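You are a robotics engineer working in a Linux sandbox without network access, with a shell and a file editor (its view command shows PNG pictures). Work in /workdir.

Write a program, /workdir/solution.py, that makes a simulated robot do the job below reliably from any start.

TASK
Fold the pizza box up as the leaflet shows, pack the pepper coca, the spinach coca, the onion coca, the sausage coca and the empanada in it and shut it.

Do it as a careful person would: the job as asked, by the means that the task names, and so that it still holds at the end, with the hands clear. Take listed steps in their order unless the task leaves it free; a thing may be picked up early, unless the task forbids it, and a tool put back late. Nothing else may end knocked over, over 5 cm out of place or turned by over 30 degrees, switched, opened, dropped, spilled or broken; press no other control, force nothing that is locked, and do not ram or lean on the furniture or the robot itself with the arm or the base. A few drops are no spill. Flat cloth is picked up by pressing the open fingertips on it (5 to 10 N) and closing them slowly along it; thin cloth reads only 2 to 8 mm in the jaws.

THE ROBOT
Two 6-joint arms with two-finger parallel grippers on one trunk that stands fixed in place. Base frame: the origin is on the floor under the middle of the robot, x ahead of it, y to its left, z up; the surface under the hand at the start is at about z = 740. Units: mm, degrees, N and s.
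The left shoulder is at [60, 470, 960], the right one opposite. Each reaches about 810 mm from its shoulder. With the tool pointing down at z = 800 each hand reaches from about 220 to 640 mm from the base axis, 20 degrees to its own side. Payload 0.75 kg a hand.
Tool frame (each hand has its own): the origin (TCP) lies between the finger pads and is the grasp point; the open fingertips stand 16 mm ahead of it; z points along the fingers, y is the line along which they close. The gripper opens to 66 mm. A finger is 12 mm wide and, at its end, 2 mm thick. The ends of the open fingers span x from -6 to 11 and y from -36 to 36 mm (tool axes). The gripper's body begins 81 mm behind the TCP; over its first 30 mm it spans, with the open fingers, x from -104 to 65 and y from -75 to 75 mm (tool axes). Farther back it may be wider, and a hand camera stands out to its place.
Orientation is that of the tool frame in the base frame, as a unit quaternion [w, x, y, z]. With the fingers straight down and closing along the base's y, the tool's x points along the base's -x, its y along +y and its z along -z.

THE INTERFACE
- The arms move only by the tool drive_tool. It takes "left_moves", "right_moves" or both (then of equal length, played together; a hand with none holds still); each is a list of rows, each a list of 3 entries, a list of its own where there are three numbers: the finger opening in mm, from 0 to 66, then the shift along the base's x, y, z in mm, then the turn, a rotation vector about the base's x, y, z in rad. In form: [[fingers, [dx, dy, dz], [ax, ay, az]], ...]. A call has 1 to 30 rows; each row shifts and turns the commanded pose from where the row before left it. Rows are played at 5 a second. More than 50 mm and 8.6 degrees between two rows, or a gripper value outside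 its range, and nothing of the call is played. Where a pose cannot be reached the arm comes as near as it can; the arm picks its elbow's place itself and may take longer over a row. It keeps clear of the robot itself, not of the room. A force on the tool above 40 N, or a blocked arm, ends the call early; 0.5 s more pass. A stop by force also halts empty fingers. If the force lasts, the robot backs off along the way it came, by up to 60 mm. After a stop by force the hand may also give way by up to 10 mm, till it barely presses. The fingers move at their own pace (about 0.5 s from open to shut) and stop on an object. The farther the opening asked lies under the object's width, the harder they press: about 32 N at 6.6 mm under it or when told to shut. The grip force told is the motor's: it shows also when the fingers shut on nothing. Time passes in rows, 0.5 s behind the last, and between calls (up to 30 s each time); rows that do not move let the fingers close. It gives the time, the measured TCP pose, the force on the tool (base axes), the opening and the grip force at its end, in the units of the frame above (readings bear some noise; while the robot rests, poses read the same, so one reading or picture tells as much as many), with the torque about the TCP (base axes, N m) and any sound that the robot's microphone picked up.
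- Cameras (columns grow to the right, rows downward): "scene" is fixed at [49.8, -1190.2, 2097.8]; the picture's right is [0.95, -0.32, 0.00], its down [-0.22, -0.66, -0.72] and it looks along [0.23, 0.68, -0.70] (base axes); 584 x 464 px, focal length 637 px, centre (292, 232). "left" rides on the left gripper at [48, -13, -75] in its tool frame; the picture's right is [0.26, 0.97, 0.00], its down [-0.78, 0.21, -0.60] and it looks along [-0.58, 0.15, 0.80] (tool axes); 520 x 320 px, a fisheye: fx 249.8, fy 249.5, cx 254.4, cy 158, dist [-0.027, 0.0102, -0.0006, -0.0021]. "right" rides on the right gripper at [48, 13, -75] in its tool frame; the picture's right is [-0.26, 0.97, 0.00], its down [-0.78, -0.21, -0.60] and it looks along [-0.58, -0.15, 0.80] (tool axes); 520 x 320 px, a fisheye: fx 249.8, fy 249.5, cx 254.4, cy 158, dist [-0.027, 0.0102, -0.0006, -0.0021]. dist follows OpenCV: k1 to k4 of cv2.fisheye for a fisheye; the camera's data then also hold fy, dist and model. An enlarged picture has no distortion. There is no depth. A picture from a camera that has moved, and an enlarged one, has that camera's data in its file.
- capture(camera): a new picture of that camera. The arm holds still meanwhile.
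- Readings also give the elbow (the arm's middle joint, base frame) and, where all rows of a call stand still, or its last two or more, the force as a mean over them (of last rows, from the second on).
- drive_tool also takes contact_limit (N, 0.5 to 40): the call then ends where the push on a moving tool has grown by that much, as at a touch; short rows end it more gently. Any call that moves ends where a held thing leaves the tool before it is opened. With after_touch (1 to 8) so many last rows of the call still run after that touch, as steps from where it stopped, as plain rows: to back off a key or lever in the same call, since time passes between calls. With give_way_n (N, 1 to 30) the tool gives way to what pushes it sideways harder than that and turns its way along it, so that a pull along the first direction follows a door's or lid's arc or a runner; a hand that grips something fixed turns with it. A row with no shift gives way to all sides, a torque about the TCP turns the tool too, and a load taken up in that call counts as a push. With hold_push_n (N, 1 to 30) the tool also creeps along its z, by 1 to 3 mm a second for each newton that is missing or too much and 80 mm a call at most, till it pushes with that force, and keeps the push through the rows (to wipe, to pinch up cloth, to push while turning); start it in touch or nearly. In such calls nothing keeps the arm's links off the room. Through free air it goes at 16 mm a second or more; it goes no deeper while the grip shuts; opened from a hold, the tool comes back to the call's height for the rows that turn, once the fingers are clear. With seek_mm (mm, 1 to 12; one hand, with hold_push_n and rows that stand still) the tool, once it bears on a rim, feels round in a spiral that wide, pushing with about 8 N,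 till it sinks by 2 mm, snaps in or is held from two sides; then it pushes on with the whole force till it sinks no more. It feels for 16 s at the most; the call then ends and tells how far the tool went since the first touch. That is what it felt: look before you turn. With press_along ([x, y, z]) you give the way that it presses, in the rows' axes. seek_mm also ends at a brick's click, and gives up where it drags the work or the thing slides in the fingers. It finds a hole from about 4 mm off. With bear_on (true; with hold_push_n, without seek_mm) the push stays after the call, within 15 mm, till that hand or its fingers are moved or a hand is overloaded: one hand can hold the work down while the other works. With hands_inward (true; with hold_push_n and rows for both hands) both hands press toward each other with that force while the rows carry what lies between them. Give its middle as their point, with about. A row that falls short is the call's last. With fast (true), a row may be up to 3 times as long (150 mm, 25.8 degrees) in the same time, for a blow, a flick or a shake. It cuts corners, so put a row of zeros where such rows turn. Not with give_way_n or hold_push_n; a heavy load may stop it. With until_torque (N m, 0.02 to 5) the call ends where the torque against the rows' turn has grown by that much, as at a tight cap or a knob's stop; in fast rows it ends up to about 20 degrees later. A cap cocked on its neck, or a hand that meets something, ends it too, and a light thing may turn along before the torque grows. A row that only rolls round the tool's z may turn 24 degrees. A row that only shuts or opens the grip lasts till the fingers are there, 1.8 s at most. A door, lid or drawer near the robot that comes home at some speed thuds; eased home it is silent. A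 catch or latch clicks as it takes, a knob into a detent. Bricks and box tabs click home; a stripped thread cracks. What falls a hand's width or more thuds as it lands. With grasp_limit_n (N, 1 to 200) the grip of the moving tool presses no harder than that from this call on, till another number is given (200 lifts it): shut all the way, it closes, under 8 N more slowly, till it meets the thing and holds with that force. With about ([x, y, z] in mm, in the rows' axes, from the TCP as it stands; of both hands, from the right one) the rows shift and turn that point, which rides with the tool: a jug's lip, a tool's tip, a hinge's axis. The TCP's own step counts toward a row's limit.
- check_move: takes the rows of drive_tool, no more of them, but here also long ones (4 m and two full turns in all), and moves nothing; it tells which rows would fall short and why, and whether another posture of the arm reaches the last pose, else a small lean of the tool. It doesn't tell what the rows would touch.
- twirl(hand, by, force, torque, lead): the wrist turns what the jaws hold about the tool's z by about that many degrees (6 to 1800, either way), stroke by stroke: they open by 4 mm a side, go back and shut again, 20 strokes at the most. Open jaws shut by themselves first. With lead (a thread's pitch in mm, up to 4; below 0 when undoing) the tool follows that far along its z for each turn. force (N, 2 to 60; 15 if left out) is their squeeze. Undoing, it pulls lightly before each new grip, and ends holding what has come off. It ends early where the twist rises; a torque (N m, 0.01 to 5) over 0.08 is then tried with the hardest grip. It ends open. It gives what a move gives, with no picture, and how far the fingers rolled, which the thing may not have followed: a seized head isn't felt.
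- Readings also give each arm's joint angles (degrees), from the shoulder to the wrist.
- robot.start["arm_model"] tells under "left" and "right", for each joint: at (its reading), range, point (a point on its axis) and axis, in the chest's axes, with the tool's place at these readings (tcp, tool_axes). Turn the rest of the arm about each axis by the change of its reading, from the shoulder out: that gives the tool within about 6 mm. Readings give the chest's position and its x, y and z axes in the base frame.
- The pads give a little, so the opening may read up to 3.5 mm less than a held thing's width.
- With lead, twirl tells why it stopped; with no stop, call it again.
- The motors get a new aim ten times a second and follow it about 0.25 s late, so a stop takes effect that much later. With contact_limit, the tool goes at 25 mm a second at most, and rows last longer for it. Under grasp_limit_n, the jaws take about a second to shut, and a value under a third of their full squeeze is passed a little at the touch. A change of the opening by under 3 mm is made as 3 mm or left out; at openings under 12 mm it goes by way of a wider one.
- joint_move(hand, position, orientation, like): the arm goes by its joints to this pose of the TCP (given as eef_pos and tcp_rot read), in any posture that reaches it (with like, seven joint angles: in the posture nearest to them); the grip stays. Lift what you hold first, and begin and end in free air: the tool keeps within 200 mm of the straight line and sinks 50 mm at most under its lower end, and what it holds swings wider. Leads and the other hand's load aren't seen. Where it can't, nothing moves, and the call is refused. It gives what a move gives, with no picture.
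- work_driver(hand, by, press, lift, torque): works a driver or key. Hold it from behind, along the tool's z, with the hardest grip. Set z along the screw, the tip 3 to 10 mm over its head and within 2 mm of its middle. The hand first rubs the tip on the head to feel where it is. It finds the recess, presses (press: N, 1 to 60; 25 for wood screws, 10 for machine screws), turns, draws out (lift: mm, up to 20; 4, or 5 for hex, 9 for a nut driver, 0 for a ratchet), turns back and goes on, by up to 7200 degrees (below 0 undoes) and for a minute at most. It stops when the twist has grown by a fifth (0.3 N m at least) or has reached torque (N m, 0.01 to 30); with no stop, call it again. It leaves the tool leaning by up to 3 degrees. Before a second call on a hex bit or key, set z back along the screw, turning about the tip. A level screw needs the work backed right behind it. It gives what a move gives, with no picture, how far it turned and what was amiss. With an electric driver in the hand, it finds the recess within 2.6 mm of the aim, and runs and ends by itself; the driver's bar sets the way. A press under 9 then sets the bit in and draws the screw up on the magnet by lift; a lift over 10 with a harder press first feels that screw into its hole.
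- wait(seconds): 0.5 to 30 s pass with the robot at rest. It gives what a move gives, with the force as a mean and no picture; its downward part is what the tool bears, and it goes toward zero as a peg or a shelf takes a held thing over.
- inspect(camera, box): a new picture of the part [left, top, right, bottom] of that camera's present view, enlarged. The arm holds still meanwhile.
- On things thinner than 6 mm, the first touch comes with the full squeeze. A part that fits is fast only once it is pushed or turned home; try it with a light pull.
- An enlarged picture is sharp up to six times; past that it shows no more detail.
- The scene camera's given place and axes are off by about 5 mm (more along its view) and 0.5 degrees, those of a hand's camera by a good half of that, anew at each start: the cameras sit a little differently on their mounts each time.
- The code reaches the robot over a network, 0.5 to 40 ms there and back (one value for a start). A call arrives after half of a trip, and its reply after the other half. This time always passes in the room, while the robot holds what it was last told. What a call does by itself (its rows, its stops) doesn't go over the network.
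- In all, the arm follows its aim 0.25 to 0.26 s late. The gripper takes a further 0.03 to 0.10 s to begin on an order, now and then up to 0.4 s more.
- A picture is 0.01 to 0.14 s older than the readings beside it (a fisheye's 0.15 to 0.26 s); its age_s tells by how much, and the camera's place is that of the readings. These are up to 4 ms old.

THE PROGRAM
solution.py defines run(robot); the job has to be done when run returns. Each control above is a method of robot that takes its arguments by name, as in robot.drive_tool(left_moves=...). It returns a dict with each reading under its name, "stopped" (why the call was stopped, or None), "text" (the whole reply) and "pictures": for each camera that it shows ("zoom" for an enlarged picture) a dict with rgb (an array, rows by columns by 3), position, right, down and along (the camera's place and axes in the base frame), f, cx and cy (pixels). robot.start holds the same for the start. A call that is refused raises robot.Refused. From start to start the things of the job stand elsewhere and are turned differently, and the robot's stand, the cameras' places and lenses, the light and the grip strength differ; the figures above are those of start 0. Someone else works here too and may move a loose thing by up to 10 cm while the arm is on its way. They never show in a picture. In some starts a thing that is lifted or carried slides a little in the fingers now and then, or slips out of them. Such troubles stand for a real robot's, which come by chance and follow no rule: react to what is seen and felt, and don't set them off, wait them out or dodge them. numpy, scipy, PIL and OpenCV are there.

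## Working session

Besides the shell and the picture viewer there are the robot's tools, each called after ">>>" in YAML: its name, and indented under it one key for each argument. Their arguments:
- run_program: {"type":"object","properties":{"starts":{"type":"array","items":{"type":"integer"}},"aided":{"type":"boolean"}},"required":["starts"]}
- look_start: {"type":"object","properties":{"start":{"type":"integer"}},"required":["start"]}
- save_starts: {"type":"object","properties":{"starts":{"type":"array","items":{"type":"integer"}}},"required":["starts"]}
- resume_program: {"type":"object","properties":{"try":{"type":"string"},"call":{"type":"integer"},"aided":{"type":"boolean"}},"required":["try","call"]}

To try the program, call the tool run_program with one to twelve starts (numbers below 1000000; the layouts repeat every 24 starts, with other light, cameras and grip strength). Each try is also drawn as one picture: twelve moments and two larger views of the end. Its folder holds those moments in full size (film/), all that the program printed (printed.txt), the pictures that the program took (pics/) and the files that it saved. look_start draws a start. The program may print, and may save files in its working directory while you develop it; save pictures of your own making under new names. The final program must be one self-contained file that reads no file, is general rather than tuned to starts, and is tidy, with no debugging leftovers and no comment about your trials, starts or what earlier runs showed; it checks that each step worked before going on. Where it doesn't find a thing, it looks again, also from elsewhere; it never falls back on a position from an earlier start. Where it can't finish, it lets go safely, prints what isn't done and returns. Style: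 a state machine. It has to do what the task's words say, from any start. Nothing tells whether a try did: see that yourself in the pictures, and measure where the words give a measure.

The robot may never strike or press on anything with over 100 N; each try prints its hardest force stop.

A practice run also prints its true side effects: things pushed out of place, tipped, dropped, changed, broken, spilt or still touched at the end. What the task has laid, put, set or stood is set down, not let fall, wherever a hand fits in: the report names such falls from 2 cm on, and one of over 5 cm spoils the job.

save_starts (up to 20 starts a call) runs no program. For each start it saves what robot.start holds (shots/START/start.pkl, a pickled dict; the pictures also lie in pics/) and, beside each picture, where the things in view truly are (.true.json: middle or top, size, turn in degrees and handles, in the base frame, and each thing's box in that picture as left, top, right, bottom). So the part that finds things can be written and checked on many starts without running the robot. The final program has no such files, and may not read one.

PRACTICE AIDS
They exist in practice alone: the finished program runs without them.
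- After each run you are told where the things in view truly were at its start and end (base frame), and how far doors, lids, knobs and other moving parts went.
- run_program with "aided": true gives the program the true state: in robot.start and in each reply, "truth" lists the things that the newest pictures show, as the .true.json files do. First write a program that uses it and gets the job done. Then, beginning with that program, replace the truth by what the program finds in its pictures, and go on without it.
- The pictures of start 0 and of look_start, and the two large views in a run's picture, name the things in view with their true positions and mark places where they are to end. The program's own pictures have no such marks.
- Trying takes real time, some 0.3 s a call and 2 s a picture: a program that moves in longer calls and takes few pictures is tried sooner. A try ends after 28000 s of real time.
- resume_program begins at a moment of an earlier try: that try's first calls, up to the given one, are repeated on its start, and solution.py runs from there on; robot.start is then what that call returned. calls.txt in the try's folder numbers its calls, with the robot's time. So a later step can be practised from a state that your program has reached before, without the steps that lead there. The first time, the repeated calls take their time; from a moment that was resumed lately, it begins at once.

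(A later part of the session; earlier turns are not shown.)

```bash
cd /workdir && cat src/e_z_food.py src/f_rig.py src/i_pack.py
```

```text
# ---------------------------------------------------------------- seeing the food

FOODS = ("pepper coca", "spinach coca", "onion coca", "sausage coca", "empanada")
FOOD_SIZE, CRUST_HEIGHT, TOPPING_HEIGHT, BOARD = np.array([56.0, 46.0]), 12.0, 16.0, 10.0
FOOD_POINTS = block_points((-28, 28), (-23, 23), (0, 20), spacing=5)
LIKELY, SURE = 0.42, 0.55


class Food(namedtuple("Food", "score name place z")):
    """A food as it was seen: its (x, y, yaw) and the height that it lies on."""

    @property
    def pose(self):
        return planar(self.place, self.z)


def tint(rgb):
    """Two shades of colour that do not change with the brightness."""
    return np.float32(np.diff(np.log(rgb + 5)))


@lru_cache
def topping(name, cell):
    """The tints on top of a food, less their mean."""
    x, y = np.moveaxis(abs(Chart((-26, -20), (52.25, 40.25), 0.25).points), -1, 0)
    sauce, rings = (x < 23) & (y < 18), np.hypot(x - 12.5, y - 9)
    layers = {"pepper coca": (((x < 24) & (y < 19.5), (118, 44, 36)), ((x < 4.5) & (y < 19.5), (60, 51, 43))),
              "spinach coca": (((x / 22) ** 4 + (y / 18) ** 4 < 1, (56, 65, 44)),),
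              "onion coca": ((sauce, (127, 89, 44)), ((rings > 3.3) & (rings < 10.6), (145, 120, 87))),
              "sausage coca": ((sauce, (106, 48, 39)), (np.hypot(x - 12.5, y - 10.3) < 8, (82, 56, 52)))}
    rgb = np.full(x.shape + (3,), (155.0, 116, 74))
    for where, colour in layers.get(name, ()):
        rgb[where] = colour
    image = tint(cv2.GaussianBlur(rgb, (0, 0), 8)[::4 * cell, ::4 * cell])
    return image - image.mean((0, 1))


def crust_fit(chart, picture, camera):
    """For each spot of a chart, how clearly the colour fades on all four sides of a food lying there."""
    rgb, seen = chart.draw(picture, camera, CRUST_HEIGHT)
    chroma, sides = cv2.GaussianBlur(np.log(np.ptp(rgb, axis=2) + 15), (0, 0), 0.7), []
    cells = np.float32((chart.points - chart.corner) / chart.cell)
    for axis, half in enumerate(FOOD_SIZE / 2):
        rise = np.tanh(np.gradient(chroma, axis=axis) / 0.06) * seen
        line = ndimage.uniform_filter1d(rise, int((FOOD_SIZE[1 - axis] - 14) / chart.cell) | 1, 1 - axis)
        for way in (1, -1):
            skirt = np.maximum(way * (camera[axis, 3] - chart.points[..., axis]) - half, 0) * CRUST_HEIGHT / camera[2, 3]
            edges = [cells + np.float32(way * np.multiply.outer(out, np.eye(2)[axis]) / chart.cell) for out in (half, half + skirt)]
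            sides.append(np.max([-way * cv2.remap(line, edge[..., ::-1].copy(), None, cv2.INTER_LINEAR) for edge in edges], 0))
    return (np.min(sides, 0) + 2 * np.mean(sides, 0)) / 3


def food_fits(picture, camera, frame, reach, cell, names):
    """The best score and spot of each food within reach of a frame's origin, lying lengthwise along its x."""
    chart, camera = Chart((-reach, -reach), (2 * reach + cell,) * 2, cell), inverse(frame) @ camera
    crust = crust_fit(chart, picture, camera)
    tints = tint(cv2.GaussianBlur(chart.draw(picture, camera, TOPPING_HEIGHT)[0], (0, 0), 1.7 / cell))
    window = topping(FOODS[0], cell).shape[1::-1]
    spread = (cv2.blur(tints ** 2, window) - cv2.blur(tints, window) ** 2).sum(2)
    for name in names:
        model = topping(name, cell)
        contrast = (model ** 2).sum(2).mean()
        shared = sum(cv2.filter2D(tints[..., k], -1, model[..., k]) for k in (0, 1)) / np.prod(window)
        if contrast > 1e-6:
            score = np.minimum(0.7 * (2 * shared / (spread + contrast)).clip(0) ** 2 + 0.3 * crust, crust + 0.45)
        else:
            score = crust - 0.15 - np.maximum(spread / 0.004 - 0.25, 0)
        yield score.max(), placed(frame, np.r_[chart.points.reshape(-1, 2)[score.argmax()], 0])[:2]


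def find_foods(picture, camera, around, reach):
    """The foods that a picture shows round a point, if they lie about as high as it."""
    found = [Food(score, name, np.r_[spot, yaw], around[2]) for yaw in range(0, 180, 6) for name, (score, spot)
             in zip(FOODS, food_fits(picture, camera, planar([*around[:2], yaw], around[2]), reach, 2, FOODS))]
    foods = {}
    for food in sorted(found, key=lambda food: -food.score):
        if food.score > LIKELY and all(length((food.place - other.place)[:2]) > 36 for other in foods.values()):
            foods.setdefault(food.name, food)
    return foods


def measure_food(picture, camera, food):
    """A closer fit of a food's place, and of its height from how large it looks."""
    fits, depth = [], camera[2, 3] - food.z - CRUST_HEIGHT
    for rise, twist in product(range(-15, 16, 3), range(-6, 7, 2)):
        middle = camera[:2, 3] + (food.place[:2] - camera[:2, 3]) * (1 - rise / depth)
        (score, spot), = food_fits(picture, camera, planar([*middle, food.place[2] + twist], food.z + rise), 40, 1, [food.name])
        fits.append((score, *spot, food.place[2] + twist, food.z + rise))
    scores, values = np.array(fits)[:, 0], np.array(fits)[:, 1:]
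    *place, z = np.average(values, 0, np.exp((scores - scores.max()) / 0.02))
    return Food(scores.max(), food.name, np.array(place), z)


# Places (u, v, yaw) in the tray. The middle of the front row comes first, for later the fingers have no room there.
PLACES = np.array([(0, -26, 90), (-55, -27, 0), (55, -27, 0), (-35, 41, 90), (35, 41, 90)], float)
# The floor between the walls, and the part of it on which neither the flap nor the wings come down.
FLOOR_MIDDLE, WHOLE_FLOOR, FREE_FLOOR = np.array([0, 6]), np.array([198, 156]), np.array([172, 156])


def free_places(taken):
    """What is left when each packed food has used up the place nearest to it."""
    free = list(PLACES)
    for other in taken:
        del free[np.argmin([length((place - other)[:2]) for place in free])]
    return free


def clearance(place, others=(), floor=FREE_FLOOR):
    """How far a food at a place in the tray lies from other foods and from the floor's border."""
    rim = placed(planar(place, 0), FOOD_POINTS[FOOD_POINTS[:, 2] == 0])
    gaps = [(abs(placed(inverse(planar(other, 0)), rim)[:, :2]) - FOOD_SIZE / 2).max(1).min() for other in others]
    return min(gaps + [(floor / 2 - abs(rim[:, :2] - FLOOR_MIDDLE)).min()])


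def roomiest(place, others, floor, enough):
    """The spot near a place at which a food has most room."""
    return max((place + np.r_[shift, 0] for shift in grid(*[range(-10, 11)] * 2)),
               key=lambda spot: min(clearance(spot, others, floor), enough) - length(spot - place) / 10)


# ---------------------------------------------------------------- the robot

class Rig:
    """Both arms with their cameras, and what is known of the box and the room."""
    MOST_ROWS, ROW_SHIFT, ROW_TURN = 30, 49.0, 8.5

    def __init__(self, robot):
        self.robot, self.reply = robot, robot.start
        self.tracker, self.room = Tracker(), Room()
        self.arms = Arm(self, "left"), Arm(self, "right")
        self.foods, self.packed, self.set_down = {}, {}, set()
        self.clicks = 0

    @property
    def box(self):
        return planar(self.tracker.place)

    @property
    def angles(self):
        return self.tracker.angles

    @property
    def is_locked(self):
        return self.clicks >= len(TABS)

    def assume_moved(self, way, mm, degrees):
        """The box has gone some way, given in its own frame."""
        self.tracker.assume_place(np.r_[placed(self.box, np.r_[way[:2], 0])[:2], self.tracker.place[2] + way[2]], mm, degrees)

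    def call(self, control, **arguments):
        try:
            self.reply = control(**arguments)
        except self.robot.Refused as refusal:
            raise Stopped(str(refusal)) from refusal
        self.clicks += self.reply.get("heard", "").count("click")

    # ---- moving

    def move(self, ways, pace=30, spin=6, free=False, late=False, laden=False, **options):
        """Play each arm's steps together.

        free: the move ends in free air. late: the fingers keep time with the arm, which lags a row.
        laden: a thing leaving the fingers ends the move.
        """
        plans = {arm: arm.plan(steps, pace, spin) for arm, steps in ways.items()}
        count = max(map(len, plans.values())) + free + late
        for arm, plan in plans.items():
            plan += plan[-1:] * (count - len(plan))
            if late:
                plan[:] = [state._replace(width=before.width) for state, before in zip(plan, [arm.drive] + plan)]
        done = false_alarms = 0
        while done < count:
            rows, reached = self.rows(plans, done)
            self.call(self.robot.drive_tool, **{f"{arm.name}_moves": rows[arm] for arm in plans}, **options)
            why = self.reply["stopped"]
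            if why:
                for arm in self.arms:
                    plans.setdefault(arm, [arm.drive] * count)
                    arm.take_stop()
                false_alarms += 1
                if laden or "held thing" not in why or false_alarms > 3:
                    raise Stopped(why)
                row = re.search(r"row (\d+)", why)
                done = reached[min(int(row.group(1)), len(reached)) - 1] if row else done
                continue
            done = reached[-1] + 1
            for arm, plan in plans.items():
                arm.drive = plan[done - 1]
                if any(key.startswith(f"{arm.name} hand out") for key in self.reply):
                    arm.take_shortfall()
        if free:
            for arm in ways:
                arm.learn_bias()

    def rows(self, plans, first):
        """As many rows as one call takes, and for each the state that it leads to."""
        rows, reached = {arm: [] for arm in plans}, []
        last = {arm: arm.drive.command for arm in plans}
        for k in range(first, max(map(len, plans.values()))):
            ways = {arm: difference(plan[k].command, last[arm]) for arm, plan in plans.items()}
            parts = int(max(max(length(w[:3]) / self.ROW_SHIFT, length(w[3:]) / self.ROW_TURN) for w in ways.values())) + 1
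            if len(reached) + parts > self.MOST_ROWS:
                break
            for arm, way in ways.items():
                rows[arm] += [[plans[arm][k].width, list(way[:3] / parts), list(np.radians(way[3:]) / parts)]] * parts
                last[arm] = plans[arm][k].command
            reached += [k] * parts
        return rows, reached

    def wait(self, seconds):
        while seconds >= 0.5:
            self.call(self.robot.wait, seconds=float(min(seconds, 30)))
            seconds -= 30

    def safe_height(self, between=None):
        """How high the tool clears the box, anywhere or on the straight way between two poses."""
        card = placed(self.box, np.vstack([card_points(angles) for angles in self.tracker.possible_angles()]))
        if between:
            card = card[cKDTree(np.linspace(*between, 20)[:, :2, 3]).query(card[:, :2])[0] < 130]
        return card[:, 2].max(initial=TABLE + 30) + FINGERTIP + 30

    def fly(self, arm, goal, width=OPEN):
        self.make_way({arm: goal})
        arm.glide(*arm.route(goal, width, self.safe_height()))

    def make_way(self, goals):
        """Park each idle arm that is in the way of the other one."""
        for arm, goal in goals.items():
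            if not arm.other.holding:
                route = arm.cloud([step.pose for step in arm.route(goal, OPEN, self.safe_height())])
                if cKDTree(route).query(arm.other.cloud([arm.other.aim]), distance_upper_bound=60)[0].min() < 50:
                    self.park(arm.other)

    def park(self, *arms):
        away = [arm for arm in arms if length(difference(arm.aim, arm.parking)) > 30]
        if away:
            self.move({arm: arm.route(arm.parking, OPEN, self.safe_height()) for arm in away}, 45, 8, free=True)

    # ---- looking

    def picture(self, arm):
        picture = Picture(self.robot.capture(camera=arm.name)["pictures"][arm.name], arm)
        if arm.width > 30:
            self.tracker.fit_fingers(picture)
        parts = hand_parts(arm.pose, arm.width)[:2] + arm.other.linkage.parts(arm.other.pose, arm.other.width)
        picture.hide(self.tracker.camera(picture), parts)
        return picture

    def look(self, arm):
        """Update the box from where this hand is. Tells whether the picture agrees with what is known."""
        return self.tracker.fit_box(self.picture(arm))

    def vantages(self, target):
        """Hands and poses from which a point is well seen, the handiest first."""
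        for arm in sorted(self.arms, key=lambda arm: length(target - arm.linkage.shoulder)):
            out = arm.outward(target)
            views = (pose(target + [-60, 50 * arm.side, 230], DOWN), pose(target - 110 * out + 170 * Z, arm.natural(target)),
                     pose(target + [-130, 150 * arm.side, 280], DOWN))
            for view in views:
                view[2, 3] = max(view[2, 3], self.safe_height())
                if self.comfort(arm, view[None]) > 0.3:
                    yield arm, view

    def comfort(self, arm, paths):
        """How well an arm can play each path, in its joints and clear of the room."""
        ease = np.array(arm.ease(paths))
        likely = ease > 0
        ease[likely] = np.minimum(ease[likely], self.room.ease(paths[likely]))
        return ease

    def look_for_foods(self, arm, around, reach=190):
        """Take note of the foods that this hand sees round a point: those that are well packed, and the others."""
        picture = self.picture(arm)
        for name, food in find_foods(picture, self.tracker.camera(picture), around, reach).items():
            if self.is_well_packed(food):
                self.accept(food)
            elif food.score > (SURE if name in self.packed else self.foods[name].score if name in self.foods else 0):
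                self.packed.pop(name, None)
                self.foods[name] = food

    def is_well_packed(self, food):
        place = self.in_tray(food)
        return (food.name in self.set_down and place is not None and clearance(place) > -2
                and all(length((place - other)[:2]) > 42 for other in self.packed_but(food.name)))

    def accept(self, food):
        self.foods.pop(food.name, None)
        self.packed[food.name] = self.in_tray(food)

    def packed_but(self, name):
        return [place for other, place in self.packed.items() if other != name]

    def in_tray(self, food):
        """Where a food lies in the box's frame, if it lies within the walls."""
        u, v, _ = placed(inverse(self.box), food.pose[:3, 3])
        return np.array([u, v, food.place[2] - self.tracker.place[2]]) if abs(u) < 95 and abs(v) < 85 else None

    def floors(self, food):
        """The heights that a food can lie at where it is: in the tray, on the open lid, or away from the box."""
        if self.in_tray(food) is not None:
            return TABLE + THICKNESS + np.array([0, 18])
        lid = placed(self.box, card_points(self.angles, set(PANELS) - set(LID_CHAIN)))
        under = lid[length(lid[:, :2] - food.place[:2]) < 10, 2] + THICKNESS / 2
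        return under if len(under) else TABLE + np.array([0, BOARD, BOARD + 18])

    def inspect(self, creases=(), within=1.5, first=None):
        """Look at the box, if given with one hand from where it is, until its place and these creases are known well."""
        poses = panel_poses(self.angles)
        middles = [placed(poses[name], PANEL_POINTS[name].mean(0)) for name in creases]
        views = list(self.vantages(placed(self.box, np.mean(middles + [Y * 30], 0) * [1, 1, 0])))
        for arm, view in ([(first, None)] if first else []) + views:
            if view is not None:
                self.fly(arm, view)
            if not self.look(arm):
                self.tracker.loosen(max(15, self.tracker.place_doubt[0]), 5)
            elif self.tracker.knows(creases, within):
                return True
        return False


# ---------------------------------------------------------------- packing

class Pack(Skill):
    """Take a food lightly, by its long sides where the arm can, and bring it to a place (u, v, yaw) in the tray.

    It comes down where it has room on all sides, and closes up to its neighbours just above the floor.
    """
    SQUEEZE, ABOVE_BASE = 3.5, 4.0

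    def __init__(self, rig, food, place):
        super().__init__(rig)
        self.food, self.others = food, rig.packed_but(food.name)
        self.place = roomiest(place, self.others, FREE_FLOOR, 6)
        self.landing = roomiest(self.place, self.others, WHOLE_FLOOR, 11)
        self.is_cramped = length(placed(rig.box, card_points(self.angles, LID_CHAIN))[:, :2] - food.place[:2]).min() < 50
        self.wary = True

    def ways(self):
        neighbours = self.others + free_places(self.others + [self.place])
        lying = [placed(planar(place, THICKNESS), FOOD_POINTS) for place in self.others]
        things = cKDTree(np.vstack([card_points(self.angles, ("base",) + LID_CHAIN)] + lying))
        for heading, turned, tipped in product(range(0, 360, 90), range(0, 360, 90), range(-32, 33, 8)):
            self.setup(heading, turned, tipped)
            hands = hand_parts(self.outline()[0], self.span) + hand_parts(self.outline()[1], self.span + 8)
            hands += hand_parts(inverse(self.rig.box) @ self.picking(), self.opening)
            gap = min(things.query(np.vstack(hands), distance_upper_bound=8)[0].min(), 8)
            if gap > 3 and clearance(self.place + turned * Z, neighbours) > min(clearance(self.place, neighbours) - 1, 3):
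                yield abs(tipped) / 70 + (heading % 180) / 300 + (turned % 180) / 900 + (8 - gap) / 15, heading, turned, tipped

    def setup(self, heading, turned, tipped):
        self.span = FOOD_SIZE[int(heading % 180 == 0)]
        self.opening = self.span + 8 if self.is_cramped else OPEN
        self.grasp = tip_at(Z * (4 + 5 * abs(sin(tipped))), leaning(turn(Z, heading)[:, 0], tipped))
        self.lying = planar(np.array([self.landing, self.place]) + turned * Z, THICKNESS + self.ABOVE_BASE)

    def picking(self):
        return self.food.pose @ self.grasp

    def outline(self):
        return self.lying @ self.grasp

    @cached_property
    def picks(self):
        """For each way, the pose that takes the food."""
        return np.reshape([self.setup(*settings) or self.picking() for settings in self.table[0]], (-1, 1, 4, 4))

    def ratings(self, arm, boxes):
        clear = self.rig.comfort(arm, pose(45 * Z) @ self.picks) + 0.2
        upright = np.maximum(1 - 1.4 * self.table[1], 0.02)
        return np.minimum(super().ratings(arm, boxes), np.min([arm.ease(self.picks), clear, upright], 0))

    def run(self):
        self.rig.park(self.arm.other)
        self.aim_at_food()
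        self.take()
        taken = self.arm.aim
        try:
            self.carry()
            self.lower()
        except Stopped:
            if self.has_food():
                self.put_back(taken)
            raise
        self.rig.set_down.add(self.food.name)
        self.let_go()

    def aim_at_food(self):
        """Look at the food from ever closer, and stay with it while it has hardly moved."""
        rig, arm, name = self.rig, self.arm, self.food.name
        rig.fly(arm, shifted(self.picking(), 85 * Z + 15 * self.picking()[:3, 0]))
        for closer in (True, False):
            picture = rig.picture(arm)
            camera = self.tracker.camera(picture)
            found = find_foods(picture, camera, self.food.pose[:3, 3], 140).get(name)
            found = found and measure_food(picture, camera, found)
            if not found or found.score < LIKELY:
                del rig.foods[name]
                raise Stopped(f"the {name} is not where it was")
            level = min(rig.floors(found), key=lambda level: abs(level - found.z - 1))
            moved = found.place - self.food.place
            moved[2] = wrapped(2 * moved[2]) / 2
            rig.foods[name] = self.food = found._replace(place=self.food.place + moved, z=np.clip(found.z, level - 3, level + 2))
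            if length(moved) > (30 if closer else 12):
                raise Stopped(f"the {name} has been moved")
            arm.glide(Step(shifted(self.picking(), (42 if closer else 24) * Z), OPEN if closer else self.opening), pace=15)

    def has_food(self):
        return -14 < self.arm.width - self.span < 3

    def take(self):
        arm = self.arm
        arm.move(Step(self.picking()), STILL, pace=8)
        self.rig.set_down.discard(self.food.name)
        arm.move(Step(width=0), STILL, STILL, STILL, grasp_limit_n=self.SQUEEZE)
        for _ in range(4):
            width = arm.width
            arm.move(STILL, STILL)
            if abs(arm.width - width) < 0.5:
                break
        if not self.has_food():
            raise Stopped(f"the {self.food.name} is not in the fingers")
        self.hold_as(self.food)

    def hold_as(self, food):
        """Take in where the food is in the fingers, which centre it and line it up between them."""
        off, closing = (inverse(food.pose) @ self.arm.pose - self.grasp)[:3, 3], self.grasp[:3, 1]
        self.grasp = shifted(self.grasp, off - closing * (off @ closing))

    def held(self):
        """Where the food in the fingers should be now."""
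        T = self.arm.pose @ inverse(self.grasp)
        return self.food._replace(place=np.r_[T[:2, 3], bearing(T[1, 0], T[0, 0])], z=T[2, 3])

    def bring_over(self, T, height):
        arm, over = self.arm, shifted(T, height * Z)
        arm.move(*arm.route(over, None, self.rig.safe_height((arm.aim, over)) - 8), pace=25, free=True, laden=True)

    def carry(self):
        """Bring the food low over its place, and look there at it and at the box."""
        rig, arm = self.rig, self.arm
        del rig.foods[self.food.name]
        arm.move(Step(shifted(arm.aim, 10 * Z)), Step(shifted(arm.aim, 45 * Z)), pace=15, laden=True)
        self.bring_over(rig.box @ self.outline()[0], 68)
        self.tracker.loosen(2.5, 1)
        if not self.look():
            self.bring_over(rig.box @ self.outline()[0], 140)
            self.tracker.loosen(40, 8)
            if not self.look() and self.wary:
                raise Stopped("the box is not where it was")

    def look(self):
        """See how the food sits in the fingers. Tells whether the box was found too."""
        picture = self.rig.picture(self.arm)
        if not self.has_food():
            raise Stopped(f"the {self.food.name} has slipped out")
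        seen = measure_food(picture, self.tracker.camera(picture), self.held())
        if seen.score > LIKELY - 0.1:
            self.hold_as(seen._replace(z=min(seen.z, self.held().z)))
        picture.hide(self.tracker.camera(picture), [placed(self.held().pose, FOOD_POINTS)])
        return self.tracker.fit_box(picture)

    def lower(self):
        arm, (landing, placing) = self.arm, self.rig.box @ self.outline()
        self.bring_over(landing, 68)
        arm.move(Step(shifted(landing, 24 * Z)), pace=12, free=True, laden=True)
        arm.move(Step(shifted(landing, 22 * Z)), Step(landing), STILL, pace=7, laden=True)
        if length(difference(arm.pose, landing)[:3]) > 9:
            raise Stopped(f"the {self.food.name} has not got to its place")
        if length(difference(arm.pose, placing)[:2]) > 2:
            arm.move(Step(placing), STILL, STILL, pace=2, laden=True)

    def put_back(self, taken):
        self.arm.move(Step(shifted(self.arm.aim, 20 * Z), 0), pace=10, laden=True)
        self.bring_over(taken, 45)
        self.arm.move(Step(shifted(taken, 3 * Z)), STILL, pace=7, laden=True)
        self.let_go()

    def let_go(self):
        arm = self.arm
        arm.move(Step(width=self.span + 8), STILL, STILL)
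        arm.glide(Step(shifted(arm.aim, 25 * Z)), Step(shifted(arm.aim, 70 * Z)), pace=15)
        arm.glide(Step(shifted(arm.aim, 40 * Z + 20 * arm.aim[:3, 0]), OPEN))
```

```bash
cd /workdir && sed -n 1,330p src/g_skills.py
```

```text
# ---------------------------------------------------------------- moves on the box

Way = namedtuple("Way", "merit arm settings path")


class Skill:
    """A move that can be made in several ways, each given by a few tool poses in the box's frame."""
    ENOUGH, WIDTH, BERTH = 1.2, OPEN, 20

    def __init__(self, rig, angles=None):
        self.rig, self.tracker = rig, rig.tracker
        self.angles = rig.angles if angles is None else angles
        self.way, self.arm, self.helpers, self.raises = None, None, [], []

    def ways(self):
        """Each way's drawback, followed by its settings."""
        raise NotImplementedError

    def setup(self, *settings):
        raise NotImplementedError

    def outline(self):
        """The poses that the hand must be able to take, in their order."""
        raise NotImplementedError

    def firm_spots(self):
        """The points that the hand presses on, which need the table under them."""
        return [np.zeros(3)]

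    # ---- planning

    @cached_property
    def table(self):
        """The settings, drawbacks, outlines and firm spots of all ways."""
        rows = []
        for drawback, *settings in self.ways():
            self.setup(*settings)
            rows.append((settings, drawback, self.outline(), self.firm_spots()))
        settings, *columns = zip(*rows) if rows else ([], [], np.zeros((0, 1, 4, 4)), np.zeros((0, 1, 3)))
        return (settings, *map(np.array, columns))

    @cached_property
    def rising_card(self):
        """The card's corners on their way up."""
        return np.vstack([np.zeros((0, 3))] + [card_corners({**self.angles, name: angle})
                                               for name in self.raises for angle in (30, 90)])

    def ratings(self, arm, boxes):
        """How comfortable each way is for an arm, with the box at each of these poses."""
        *_, paths, spots = self.table
        firm = (placed(boxes[:, None], spots)[..., 0].min(-1) - Room.FIRM_FROM) / 5 + 1
        free = (Room.stand_gap(boxes, self.rising_card)[:, None] - 4) / 10
        return np.minimum(self.rig.comfort(arm, boxes[:, None, None] @ paths), np.minimum(firm, free))

    def best_comfort(self, arm, boxes):
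        parts = np.array_split(boxes, len(boxes) * len(self.table[0]) // 20000 + 1)
        return np.concatenate([self.ratings(arm, part).max(1, initial=-9) for part in parts])

    def comfort(self, boxes):
        """How comfortable the best way is, the other hand's part included."""
        best = np.full(len(boxes), -9.0)
        for arm in self.rig.arms:
            comfort = self.best_comfort(arm, boxes)
            for helper in self.helpers:
                likely = comfort > np.maximum(best, 0)
                comfort[likely] = np.minimum(comfort[likely], helper.best_comfort(arm.other, boxes[likely]))
            best = np.maximum(best, comfort)
        return best

    def ranked(self, arms, box):
        """The ways that can be played, the best first."""
        found = [Way(min(comfort, self.ENOUGH) - drawback * np.clip(comfort, 0.3, 1), arm, settings, box @ path) for arm in arms
                 for comfort, settings, drawback, path in zip(self.ratings(arm, box[None])[0], *self.table[:3]) if comfort > 0]
        return sorted(found, key=lambda way: -way.merit)

    def adopt(self, way):
        self.way, self.arm = way, way.arm
        self.setup(*way.settings)

    def swept(self, ways):
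        """The room that an arm needs for each of its ways, coming and going included."""
        paths = np.array([way.path for way in ways])
        return ways[0].arm.cloud(np.concatenate([paths, pose(70 * Z) @ paths[:, [0, -1]]], 1), self.WIDTH)

    def choose(self, box, variety=0):
        """Settle on a good way that leaves the other hand room for its part. Tells whether there is one."""
        options = []
        for arm in self.rig.arms:
            ways = self.ranked([arm], box)
            for way in ways[:4] + ways[4::len(ways) // 8 + 1]:
                self.adopt(way)
                parts = [helper.beside(self, box) for helper in self.helpers]
                if all(parts):
                    options.append((way.merit + sum(part.merit for part in parts) / 2, way, parts))
        options.sort(key=lambda option: -option[0])
        good = [option for option in options if option[0] > options[0][0] - 0.5]
        if good:
            _, way, parts = good[variety % len(good)]
            for skill, part in zip([self] + self.helpers, [way] + parts):
                skill.adopt(part)
        return bool(good)

    def beside(self, main, box):
        """The other hand's best way that keeps clear of a move, if there is one."""
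        taken, ways, best = cKDTree(self.taken_by(main, box)), self.ranked([main.arm.other], box), None
        while ways and not (best and best.merit >= ways[0].merit):
            some, ways = ways[:40], ways[40:]
            for way, gap in zip(some, taken.query(self.swept(some)[:, ::3], distance_upper_bound=50)[0].min(1)):
                merit = way.merit + (min(gap, 50) - 50) / 15
                if gap > self.BERTH and not (best and best.merit >= merit):
                    best = way._replace(merit=merit)
        return best

    def taken_by(self, main, box):
        return main.swept([main.way])[0]

    # ---- playing

    @property
    def lookout(self):
        """The hand that has a good view of the work when the move is over."""
        return self.arm

    def step(self, T=None, width=None, force=None):
        """A step given in the box's frame."""
        box = self.rig.box
        return Step(None if T is None else box @ T, width, None if force is None else box[:3, :3] @ force)

    def tip(self, y=0.0, x=2.5):
        """Where a spot of the fingertips' plane is, in the box's frame."""
        return placed(inverse(self.rig.box) @ self.arm.pose, [x, y, FINGERTIP])

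    def fly(self, T, width=None):
        self.rig.fly(self.arm, self.rig.box @ T, self.WIDTH if width is None else width)

    def sight(self, T, width=None):
        """Hover at a pose and take a close look at the box."""
        self.fly(T, width)
        self.tracker.loosen(2.5, 1)
        if not self.rig.look(self.arm):
            raise Stopped("the box is not where it was")

    def hover(self, T, width=None):
        """Come to rest at a pose in free air."""
        self.arm.glide(self.step(T, width), pace=15)
        if length(difference(self.arm.aim, self.rig.box @ T)[:3]) > 2:
            self.arm.glide(self.step(T), pace=15)

    def let_go(self):
        lift_off(self.rig, self.arm)


class Hold(Skill):
    """Press the box to the table with both fingertips, on card that lies flat, while it stays or moves some way."""

    def __init__(self, rig, spots, travel=np.zeros(3), angles=None):
        super().__init__(rig, angles)
        self.spots, self.travel = spots, travel

    def ways(self):
        raised = card_points(self.angles)
        raised = cKDTree(np.vstack([raised[raised[:, 2] > 9], Z * 1e3]))
        fingers = np.vstack(hand_parts(np.eye(4), self.WIDTH)[:2])
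        for spot, heading, tipped in product(self.spots, range(0, 360, 30), (8, 22, 36)):
            self.setup(spot, heading, tipped)
            if raised.query(placed(self.pressing, fingers), distance_upper_bound=12)[0].min() > 9:
                yield tipped / 70 + length(spot - self.spots[0]) / 250, spot, heading, tipped

    def setup(self, spot, heading, tipped):
        self.spot = np.r_[spot, THICKNESS]
        self.pressing = tip_at(self.spot, leaning(turn(Z, heading)[:, 0], tipped), x=7.0)

    def outline(self):
        return [self.pressing] + [planar(self.travel, 0) @ self.pressing] * bool(self.travel.any())

    def firm_spots(self):
        return [self.spot, placed(planar(self.travel, 0), self.spot)]

    def take(self):
        touch_down(self.rig, {self.arm: self.rig.box @ self.pressing}, 9)
        self.arm.move(Step(force=self.arm.push_for(29, 22)), STILL)


def touch_down(rig, goals, force):
    """Bring open fingertips down on the card and press."""
    rig.make_way(goals)
    rig.move({arm: arm.route(shifted(T, 20 * Z), OPEN, rig.safe_height()) for arm, T in goals.items()}, 45, 8, free=True)
    rig.move({arm: [Step(shifted(T, 10 * Z)), Step(shifted(T, 5 * Z)), Step(shifted(T, 2 * Z)), Step(T), Step(force=-force * Z), STILL]
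              for arm, T in goals.items()}, 12)
    for arm in goals:
        arm.holding = True


def lift_off(rig, *arms):
    for arm in arms:
        arm.holding = False
    rig.move({arm: [RELAX, Step(shifted(arm.aim, 12 * Z)), Step(shifted(arm.aim, 80 * Z))] for arm in arms}, 35, free=True)


class Drag:
    """Slide the flat blank some way, given in its own frame, with a fingertip of each hand on it."""
    FORCE = 9.0
    SPOTS = grid((0, -55, 55), (0, -50, 50, 180, 230, 275, -120))

    def __init__(self, rig, travel):
        self.rig, self.travel, self.holds = rig, travel, []

    def choose(self, box):
        hold = Hold(self.rig, self.SPOTS, self.travel)
        options = [{tuple(way.settings[0]): way for way in hold.ranked([arm], box)[::-1]}.values() for arm in self.rig.arms]

        def merit(pair):
            apart = (box[:2, :2] @ (pair[0].settings[0] - pair[1].settings[0]))[1]
            return min(way.merit for way in pair) + min(apart, 360) / 120

        for pair in sorted(product(*options), key=merit, reverse=True)[:12]:
            if cKDTree(hold.swept(pair[:1])[0]).query(hold.swept(pair[1:])[0])[0].min() > 35:
                self.holds = [Hold(self.rig, self.SPOTS, self.travel) for _ in pair]
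                for hold, way in zip(self.holds, pair):
                    hold.adopt(way)
                return True
        return False

    def run(self):
        rig, box, down = self.rig, self.rig.box, -self.FORCE * Z
        slides = {hold: placed(box @ planar(self.travel, 0), hold.spot) - placed(box, hold.spot) for hold in self.holds}
        shares = np.linspace(0, 1, int(max(map(length, slides.values())) / 8) + 3)[1:]
        arms = [hold.arm for hold in self.holds]
        touch_down(rig, {hold.arm: box @ hold.pressing for hold in self.holds}, self.FORCE)
        rig.assume_moved(self.travel, 10, 3)
        rig.move({hold.arm: [Step(box @ planar(self.travel * share, 0) @ hold.pressing, None,
                                  down + capped(slides[hold] / 2, self.FORCE / 2)) for share in shares] + [STILL]
                  for hold in self.holds})
        for _ in range(4):
            if max(length(arm.miss()[:2]) for arm in arms) < 2.5:
                break
            rig.move({arm: [Step(force=arm.force_to_arrive(2, 12)), STILL] for arm in arms})
        rig.move({arm: [Step(force=down)] for arm in arms})
        lift_off(rig, *arms)


class Grip(Skill):
    """Pinch a side wall from above, to hold the box, or to carry it some way and leave that side upright."""
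    WIDTH, DEPTH, UPRIGHT, AT_STOP = 30.0, 23.0, 89.5, 92.5

    def __init__(self, rig, spots, travel=np.zeros(3), angles=None, sides=SIDES):
        super().__init__(rig, angles)
        self.spots, self.travel, self.sides = spots, travel, sides

    def ways(self):
        for name, v, flip, tipped in product(self.sides, self.spots, (1, -1), (0, -10, 10, -20, 20)):
            if self.angles[name] > 70:
                yield abs(tipped) / 60 + abs(v - self.spots[0]) / 100, name, v, flip, tipped

    def setup(self, name, v, flip, tipped):
        up = PANELS[name].out
        self.name = name
        self.pinch = tip_at(PANELS[name].crease + up * (WALL - self.DEPTH) + Y * v,
                            attitude(Y * sin(tipped) - up * cos(tipped), Z * flip))

    def at(self, angle=None):
        return panel_poses({self.name: self.angles[self.name] if angle is None else angle})[self.name] @ self.pinch

    def outline(self):
        return [planar(self.travel * share, 0) @ self.at() for share in (0, 0.5, 1)]

    def take(self):
        self.sight(backed(self.at(), 85), 40)
        self.angles = self.rig.angles
        self.hover(backed(self.at(), self.DEPTH + 12), self.WIDTH)
        self.arm.move(self.step(self.at()), pace=12)
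        self.arm.move(Step(width=0), STILL, grasp_limit_n=200)
        self.arm.holding = True
        if not 0.8 < self.arm.width < 7:
            raise Stopped("the side wall is not in the fingers")

    def stand_at(self, angle):
        self.arm.move(self.step(self.at()), Step(force=-8 * Z), self.step(self.at(angle), None, -14 * Z), pace=12)
        self.tracker.assume_angle(self.name, angle - 1, 2)

    def sway(self, shares):
        """Steps that lean the upright side out (-1) or in (1), wherever the box has slid to."""
        slid = (inverse(self.rig.box) @ self.arm.pose - self.at(self.UPRIGHT))[:3, 3] * [1, 1, 0]
        return [self.step(shifted(self.at(self.UPRIGHT + 2.5 * share), slid), None, -3 * share * PANELS[self.name].out - 14 * Z)
                for share in shares]

    def let_go(self):
        self.arm.holding = False
        self.arm.glide(RELAX, Step(width=24), STILL, Step(backed(self.arm.aim, 30)), Step(backed(self.arm.aim, 90), 40), pace=30)

    def run(self):
        self.rig.park(self.arm.other)
        self.take()
        count = int(max(length(self.travel[:2]) / 12, abs(self.travel[2]) / 3)) + 2 * self.travel.any()
        steps = [self.step(planar(self.travel * share, 3) @ self.at()) for share in np.linspace(0, 1, count)]
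        self.rig.assume_moved(self.travel, 5, 3)
        self.arm.move(*steps, self.step(self.at()), STILL, pace=14)
        self.stand_at(self.AT_STOP)
        self.let_go()


# ---------------------------------------------------------------- sides, ears, wings and flap

class FlapSkill(Skill):
    """A move on a side, a wing or the flap while the panel that it hangs on lies flat."""
    LEEWAY = {**dict.fromkeys(SIDES, 65), **dict.fromkeys(WINGS, 25), FLAP: 55}

    def __init__(self, rig, name, angles=None):
        super().__init__(rig, angles)
        self.name, self.panel, self.raises = name, PANELS[name], [name]
        self.out, self.axis = self.panel.out, np.cross(self.panel.out, Z)
        self.span = ((self.panel.outline - self.panel.crease[:2]) @ self.out[:2]).max()

    def ways(self):
        for along, heading, tipped in product((0, -0.5, 0.5, -1, 1), (1, -1), (6, 12, 18)):
            yield tipped / 40 + abs(along) / 5, along, heading, tipped

    def setup(self, along, heading, tipped):
        """The fingers close across the crease and lean a little along it, so that one corner of each tip leads."""
        self.hinge = self.panel.crease + self.axis * along * self.LEEWAY[self.name]
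        R = leaning(self.axis * heading, tipped)
        self.outer = np.sign(R[:, 1] @ self.out)
        self.upright = turn(Z, -6 * np.sign(np.cross(Z, R[:, 0]) @ self.out)) @ R

    def finger_at(self, point, tilt, width, finger):
        """The pose with the outer (1) or the inner (-1) fingertip at a point, tilted the way the card folds."""
        return tip_at(point, turn(self.axis, tilt) @ self.upright, finger * self.outer * width / 2, 7.5)
```

```bash
cd /workdir && cat dev/shim.py b.sh p.sh dev/ld.py dev/tr.py dev/ed.py; ls runs | tail -30; df -h . | tail -1
```

```text
# ======== development shim
import pickle as _pk, sys as _sys, time as _time, traceback as _tb, copy as _copy
np.set_printoptions(precision=1, suppress=True, linewidth=200)
_LOG = []; _MARKS = {}; _LOOKS = []; _TXT = []; _G = {'n': 0, 'T': {}, 'fresh': set()}
RESUME = None; UNTIL = None; PATCH = None; _T0 = _time.time()
def _short(n): return ''.join(w[0] for w in n.split()).upper().replace('LW', 'W') if n != 'lid' else 'L'
def _where():
    f = _sys._getframe(2); out = []
    while f:
        n = f.f_code.co_name
        if n[0] not in '_<' and n not in ('move', 'glide', 'run', 'step', 'call'): out.append(f'{n}:{f.f_lineno}' if not out else n)
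        if n == 'run': break
        f = f.f_back
    return '<'.join(out[:3])
def say(*a): _TXT.append(f"{_G['n']} " + ' '.join(map(str, a)))
def _truth():
    T = _G['T']; b = T.get('pizza box')
    return (np.r_[b['centre'][:2], b['yaw'], b['tilt']] if b else None), {n: t['now'] for n, t in T.items() if 'now' in t}, set(_G['fresh'])
class _Robot:
    def __init__(s, r): s.r = r; s.start = r.start; s.Refused = r.Refused; s._note(r.start)
    def _note(s, r):
        tr = r.get('truth') or []
        for t in tr: _G['T'][t['name'].replace('pizza box ', '')] = t
        _G['fresh'] = {t['name'].replace('pizza box ', '') for t in tr}
    def __getattr__(s, name):
        def _call(**kw):
            w = _where(); _G['n'] += 1; t0 = _time.time(); r = getattr(s.r, name)(**kw); dt = _time.time() - t0; s._note(r); rig = _G['job'].rig
            if r.get('stopped'): say('STOP', w, re.sub('stopped in|the force on the tool passed its limit| hand', '', r['stopped'])[:34])
            if r.get('heard'): say('HEARD', w, r['heard'])
            for k in r:
                if ' hand out' in k: say('SHORT', w, k[:5], str(r[k])[-60:])
            _LOG.append(dict(n=_G['n'], dt=dt, what=name, where=w, r={k: v for k, v in r.items() if k not in ('pictures', 'truth', 'text')}, truth=_truth(), x=rig.tracker.x.copy(),
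                             foods={n: t for n, t in _G['T'].items() if n in _G['fresh'] and ('coca' in n or n == 'empanada')}))
            return r
        return _call
_move = Rig.move
def _move2(s, ways, *a, **k):
    try: return _move(s, ways, *a, **k)
    finally: _LOG[-1]['drive'] = {a.name: tuple(a.drive) for a in ways}
Rig.move = _move2
_fit = Tracker.fit_box
def _fit2(s, p):
    x0, P0, g0 = s.x.copy(), s.P.copy(), s.guesses; t = _time.process_time(); ok = _fit(s, p)
    if p.arm: _LOOKS.append(dict(n=p.n, arm=p.arm.name, joints=p.joints, mount=p.mount, clear=np.packbits(p.clear), x0=x0, P0=P0, g0=g0, x=s.x.copy(), sd=np.sqrt(np.diag(s.P)), ok=ok, truth=_truth(), t=_time.process_time() - t, where=_where()))
    if not ok: say('NOFIT', p.n, _where())
    return ok
Tracker.fit_box = _fit2
_sth = Tracker.second_thought
def _sth2(s, f):
    o = _sth(s, f)
    if o is not f: say('2ND', ' '.join(f"{_short(m)}:{a:.0f}>{b:.0f}({_truth()[1].get(m, 0):.0f})" for m, a, b in zip(CREASES, f.x[39:], o.x[39:]) if abs(a - b) > 3))
    return o
Tracker.second_thought = _sth2
_pinit = Picture.__init__
def _pinit2(s, *a, **k): _pinit(s, *a, **k); s.n = _G['n']
Picture.__init__ = _pinit2
def _state(job):
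    rig = job.rig
    return dict(room=dict(rig.room.__dict__)) | _copy.deepcopy(dict(x=rig.tracker.x, P=rig.tracker.P, guesses=rig.tracker.guesses, arms=[(tuple(a.drive), a.bias) for a in rig.arms], T=_G['T'], food=({n: tuple(f) for n, f in rig.foods.items()}, rig.packed, rig.set_down, rig.clicks),
        job={k: v for k, v in job.__dict__.items() if k not in ('rig', 'tracker', 'trouble') and not callable(v)}, reply={k: v for k, v in rig.reply.items() if k not in ('pictures',)}))
_step = Job.step
def _step2(s, state):
    _MARKS[_G['n']] = (state, _state(s))
    if UNTIL and UNTIL(s, state): return None
    try: nxt = _step(s, state)
    except Stopped as e: 'stopped in' in str(e) or say('EXC', str(e)[:60]); raise
    except Stuck as e: say('STUCK', str(e)); raise
    b, A, fresh = _truth(); E = s.rig.angles; D = s.tracker.doubts; old = _G.get('E', {}); _G['E'] = E
    txt = ' '.join(f"{_short(n)}={E[n]:.0f}" + (f"~{D[n]:.0f}" if D[n] > 2 else '') + (f"({A[n]:.0f})" if n in A and abs(A[n] - E[n]) > 1.5 else '') for n in E
                   if abs(E[n] - old.get(n, 0)) > 1.5 or n in fresh and abs(A[n] - E[n]) > 3)
    err = '' if b is None or abs(wrapped(s.tracker.place - b[:3])).max() < 3 else f' err{wrapped(s.tracker.place - b[:3]).round().astype(int)}'
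    say(f"{state}>{nxt}", *s.tracker.place.round().astype(int), txt + err)
    return nxt
Job.step = _step2
def run(robot):
    t0 = _time.time(); r = _Robot(robot); job = _G['job'] = Job(r); state = 'survey'
    try:
        if robot.start.get('time', 0) > 0.5:
            _MARKS.update({k: v for k, v in _pk.load(open(f'/workdir/runs/{RESUME[0]}/marks.pkl', 'rb')).items() if k <= RESUME[1]}); state, m = _MARKS[RESUME[1]]; m = _copy.deepcopy(m); _G['n'] = RESUME[1]
            rig = job.rig; rig.tracker.x, rig.tracker.P, rig.tracker.guesses, rig.reply = m['x'], m['P'], m.get('guesses', ()), m['reply']; rig.room.__dict__.update(m['room']); job.__dict__.update(m['job']); _G['T'] = {**m['T'], **_G['T']}; _G['E'] = rig.angles
            F, rig.packed, rig.set_down, rig.clicks = m['food']; rig.foods = {n: Food(*f) for n, f in F.items()}
            for a, (d, b) in zip(rig.arms, m['arms']): a.drive, a.bias = Drive(*d), b
            if rig.is_locked and state != 'fold_front': rig.tracker.fix(Front.LOCKED)
            if len(RESUME) > 2: state = RESUME[2]
        if PATCH: PATCH(job)
        job.run(state)
    except Exception: say('CRASH', ' '.join(f'{f.name}:{f.lineno}' for f in _tb.extract_tb(_sys.exc_info()[2])[-3:]), repr(_sys.exc_info()[1])[:200])
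    say(f'end {_time.strftime("%H:%M")} real {_time.time() - t0:.0f}s cpu {_time.process_time():.0f}s sim {job.rig.reply["time"]:.0f}s')
    _pk.dump((_LOG, _LOOKS), open('log.pkl', 'wb')); _pk.dump(_MARKS, open('marks.pkl', 'wb')); open('say.txt', 'w').write('\n'.join(_TXT) + '\n'); print(' ' * 1700)
def _layout():
    import json
    c = np.array(_G['T']['pizza box']['centre'][:2])
    return min(range(24), key=lambda s: min(length(c - t['centre'][:2]) for t in json.load(open(f'/workdir/shots/{s}/pics/000_scene.true.json'))['things'] if t['name'] == 'pizza box'))
cd /workdir; cat src/*.py dev/shim.py > solution.py; for l in "$@"; do echo "$l" >> solution.py; done; python3 -m py_compile solution.py
R=$(ls -d /workdir/runs/* | tail -${2:-1}); for r in $R; do echo "# $(basename $r)"; sed 's/  */ /g;s/\[ /[/g' $r/say.txt | cut -c1-170 | tail -${1:-60}; done
import pickle,glob,json,sys,time
exec(''.join(open(f).read() for f in sorted(glob.glob('/workdir/src/*.py'))))
np.set_printoptions(precision=1,suppress=True,linewidth=200)
def rdir(r): return f'/workdir/runs/{r}' if glob.glob(f'/workdir/runs/{r}') else sorted(glob.glob(f'/workdir/runs/{r}*'))[-1] if not r.startswith('/') else r
def load(r): return pickle.load(open(rdir(r)+'/log.pkl','rb'))
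def fake_rig(reply):
    class R: start=reply
    return Rig(R)
def short(n): return ''.join(w[0] for w in n.split()).upper().replace('LW','W') if n!='lid' else 'L'
def picfiles(r): return sorted(glob.glob(rdir(r)+'/pics/*.png'))
def picdata(f):
    d=json.load(open(f[:-4]+'.json')); d=d.get('camera',d) if isinstance(d.get('camera'),dict) else d; d['rgb']=cv2.imread(f)[...,::-1].copy(); return d
def pictures(r):
    "all looks of a run as (record, Picture); also the pictures that were not fitted, by file"
    L,K=load(r); rig=fake_rig(pickle.load(open('/workdir/shots/0/start.pkl','rb'))); out=[]
    F=[(f,np.array(json.load(open(f[:-4]+'.json'))['position'])) for f in picfiles(r)]
    for k in K:
        arm=rig.arms[k['arm']=='right']; pos=(arm.linkage.pose(k['joints'])@k['mount'])[:3,3]
        c=[f for f,p in F if length(p-pos)<.06 and k['arm'] in f[-10:]]
        if not c: continue
        f=min(c,key=lambda f:abs(int(f.split('/')[-1].split('_')[0])-k['n']*1.2)); p=Picture(picdata(f),arm); p.joints,p.mount=k['joints'],k['mount']; p.clear=np.unpackbits(k['clear']).reshape(p.clear.shape); p.file=f; out.append((k,p))
    return out
def overlay(p,tr,scale=1):
    im=p.rgb[...,::-1].copy(); im[p.clear==0]//=2; cam=inverse(planar(tr.place))@tr.camera(p); im=cv2.resize(im,None,fx=scale,fy=scale,interpolation=cv2.INTER_CUBIC)
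    pts,ac,ix=SOLID.edges(tr.angles,cam[:3,3],p.pixel); px=p.project(placed(inverse(cam),pts)); e,f=p.find_edges(unit(pts-cam[:3,3])@cam[:3,:3],ac@cam[:3,:3],2)
    for q,ok,s in zip(px,f&(abs(e)<1.1),p.shows(px)):
        if s: cv2.circle(im,tuple(np.rint(((q+.5)*scale-.5)*16).astype(int)),12,(0,255,0) if ok else (0,0,255),-1,cv2.LINE_AA,4)
    return im
def tracker_at(x,P=None):
    t=Tracker(); t.x=x.copy()
    if P is not None: t.P=P.copy()
    return t
def mont(ims,cols,f='/workdir/view/m.png'):
    ims=list(ims); ims+=[ims[0]*0]*(-len(ims)%cols); cv2.imwrite(f,np.vstack([np.hstack(ims[i:i+cols]) for i in range(0,len(ims),cols)]))
def captures(r,first=0):
    "(log entry, Picture, camera, rig) for each capture of a run"
    L,K=load(r); rig=fake_rig(pickle.load(open('/workdir/shots/0/start.pkl','rb'))); F=[f for f in picfiles(r) if not f.split('/')[-1].startswith('000')]
    C=[l for l in L if l["what"]=="capture"]; F=F[-len(C):]; i=0; foods={}
    for l in L:
        if 'left_eef_pos' in l['r']: rig.reply=l['r']
        if l['what']!='capture': continue
        f=F[i]; i+=1
        if l['n']<first: continue
        rig.tracker.x=l['x'].copy(); arm=rig.arms['right' in f[-10:]]; p=Picture(picdata(f),arm); p.file=f; cam=rig.tracker.camera(p)
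        p.hide(cam,hand_parts(arm.pose,arm.width)[:2]); yield l,p,cam,rig
"trace of calls: python3 dev/tr.py run from to [crease shorts]"
exec(open('/workdir/dev/ld.py').read())
L,K=load(sys.argv[1]); a,b=int(sys.argv[2]),int(sys.argv[3]); names=sys.argv[4].split(',') if len(sys.argv)>4 else []
rig=fake_rig(pickle.load(open('/workdir/shots/0/start.pkl','rb'))); last={}
for l in L:
    if not a<=l['n']<=b or 'time' not in l['r'] or l['where'][:3] in ('fly','par','tou'): continue
    box,A,fresh=l['truth']; r=l['r']; out=[l['n'],l['where'].split('<')[0][:16],f"t{r['time']:.0f}"]
    if box is not None: out.append('box %.0f %.0f %.0f'%tuple(box[:3])+(f' /{box[3]:.0f}' if box[3]>1 else ''))
    out+= [f"{short(n)}={v:.0f}" for n,v in A.items() if short(n) in names and n in fresh]
    rig.reply=r; rig.tracker.x=l['x']
    for arm in rig.arms:
        if arm.name in l.get('drive',{}) and l['drive'][arm.name][4].any() or arm.name in l.get('drive',{}) and arm.pose[2,3]<830:
            arm.drive=Drive(*l['drive'][arm.name]); Rb=rig.box[:3,:3]; p=placed(inverse(rig.box)@arm.pose,[2.5,0,16])
            out.append(f"|{arm.name[0]} {p.round().astype(int)} miss{(Rb.T@arm.miss()).round().astype(int)} ff{(Rb.T@arm.drive.force).round().astype(int)} F{(Rb.T@arm.felt).round().astype(int)} w{arm.width:.0f} G{r[arm.name+'_grip_force']:.0f}")
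    print(' '.join(' '.join(map(str,out)).split()).replace('[ ','['))
def edit(f,*pairs):
    f='/workdir/'+f; s=open(f).read()
    for a,b in pairs:
        assert s.count(a)==1,(f,a,s.count(a))
        s=s.replace(a,b)
    open(f,'w').write(s)
def between(f,a,b,new):
    f='/workdir/'+f; s=open(f).read(); i=s.index(a); j=s.index(b,i) if b else len(s); open(f,'w').write(s[:i]+new+s[j:])
086_start38
086_start41
086_start43
086_start44
086_start46
086_start47
087_start24
087_start25
087_start28
087_start29
087_start33
087_start35
087_start37
087_start39
087_start40
087_start44
087_start45
087_start46
088_start25
088_start30
088_start34
088_start42
088_start50
088_start51
088_start55
088_start56
088_start60
088_start62
088_start67
088_start71
/dev/vda        252G  5.8G   76G   8% /
```

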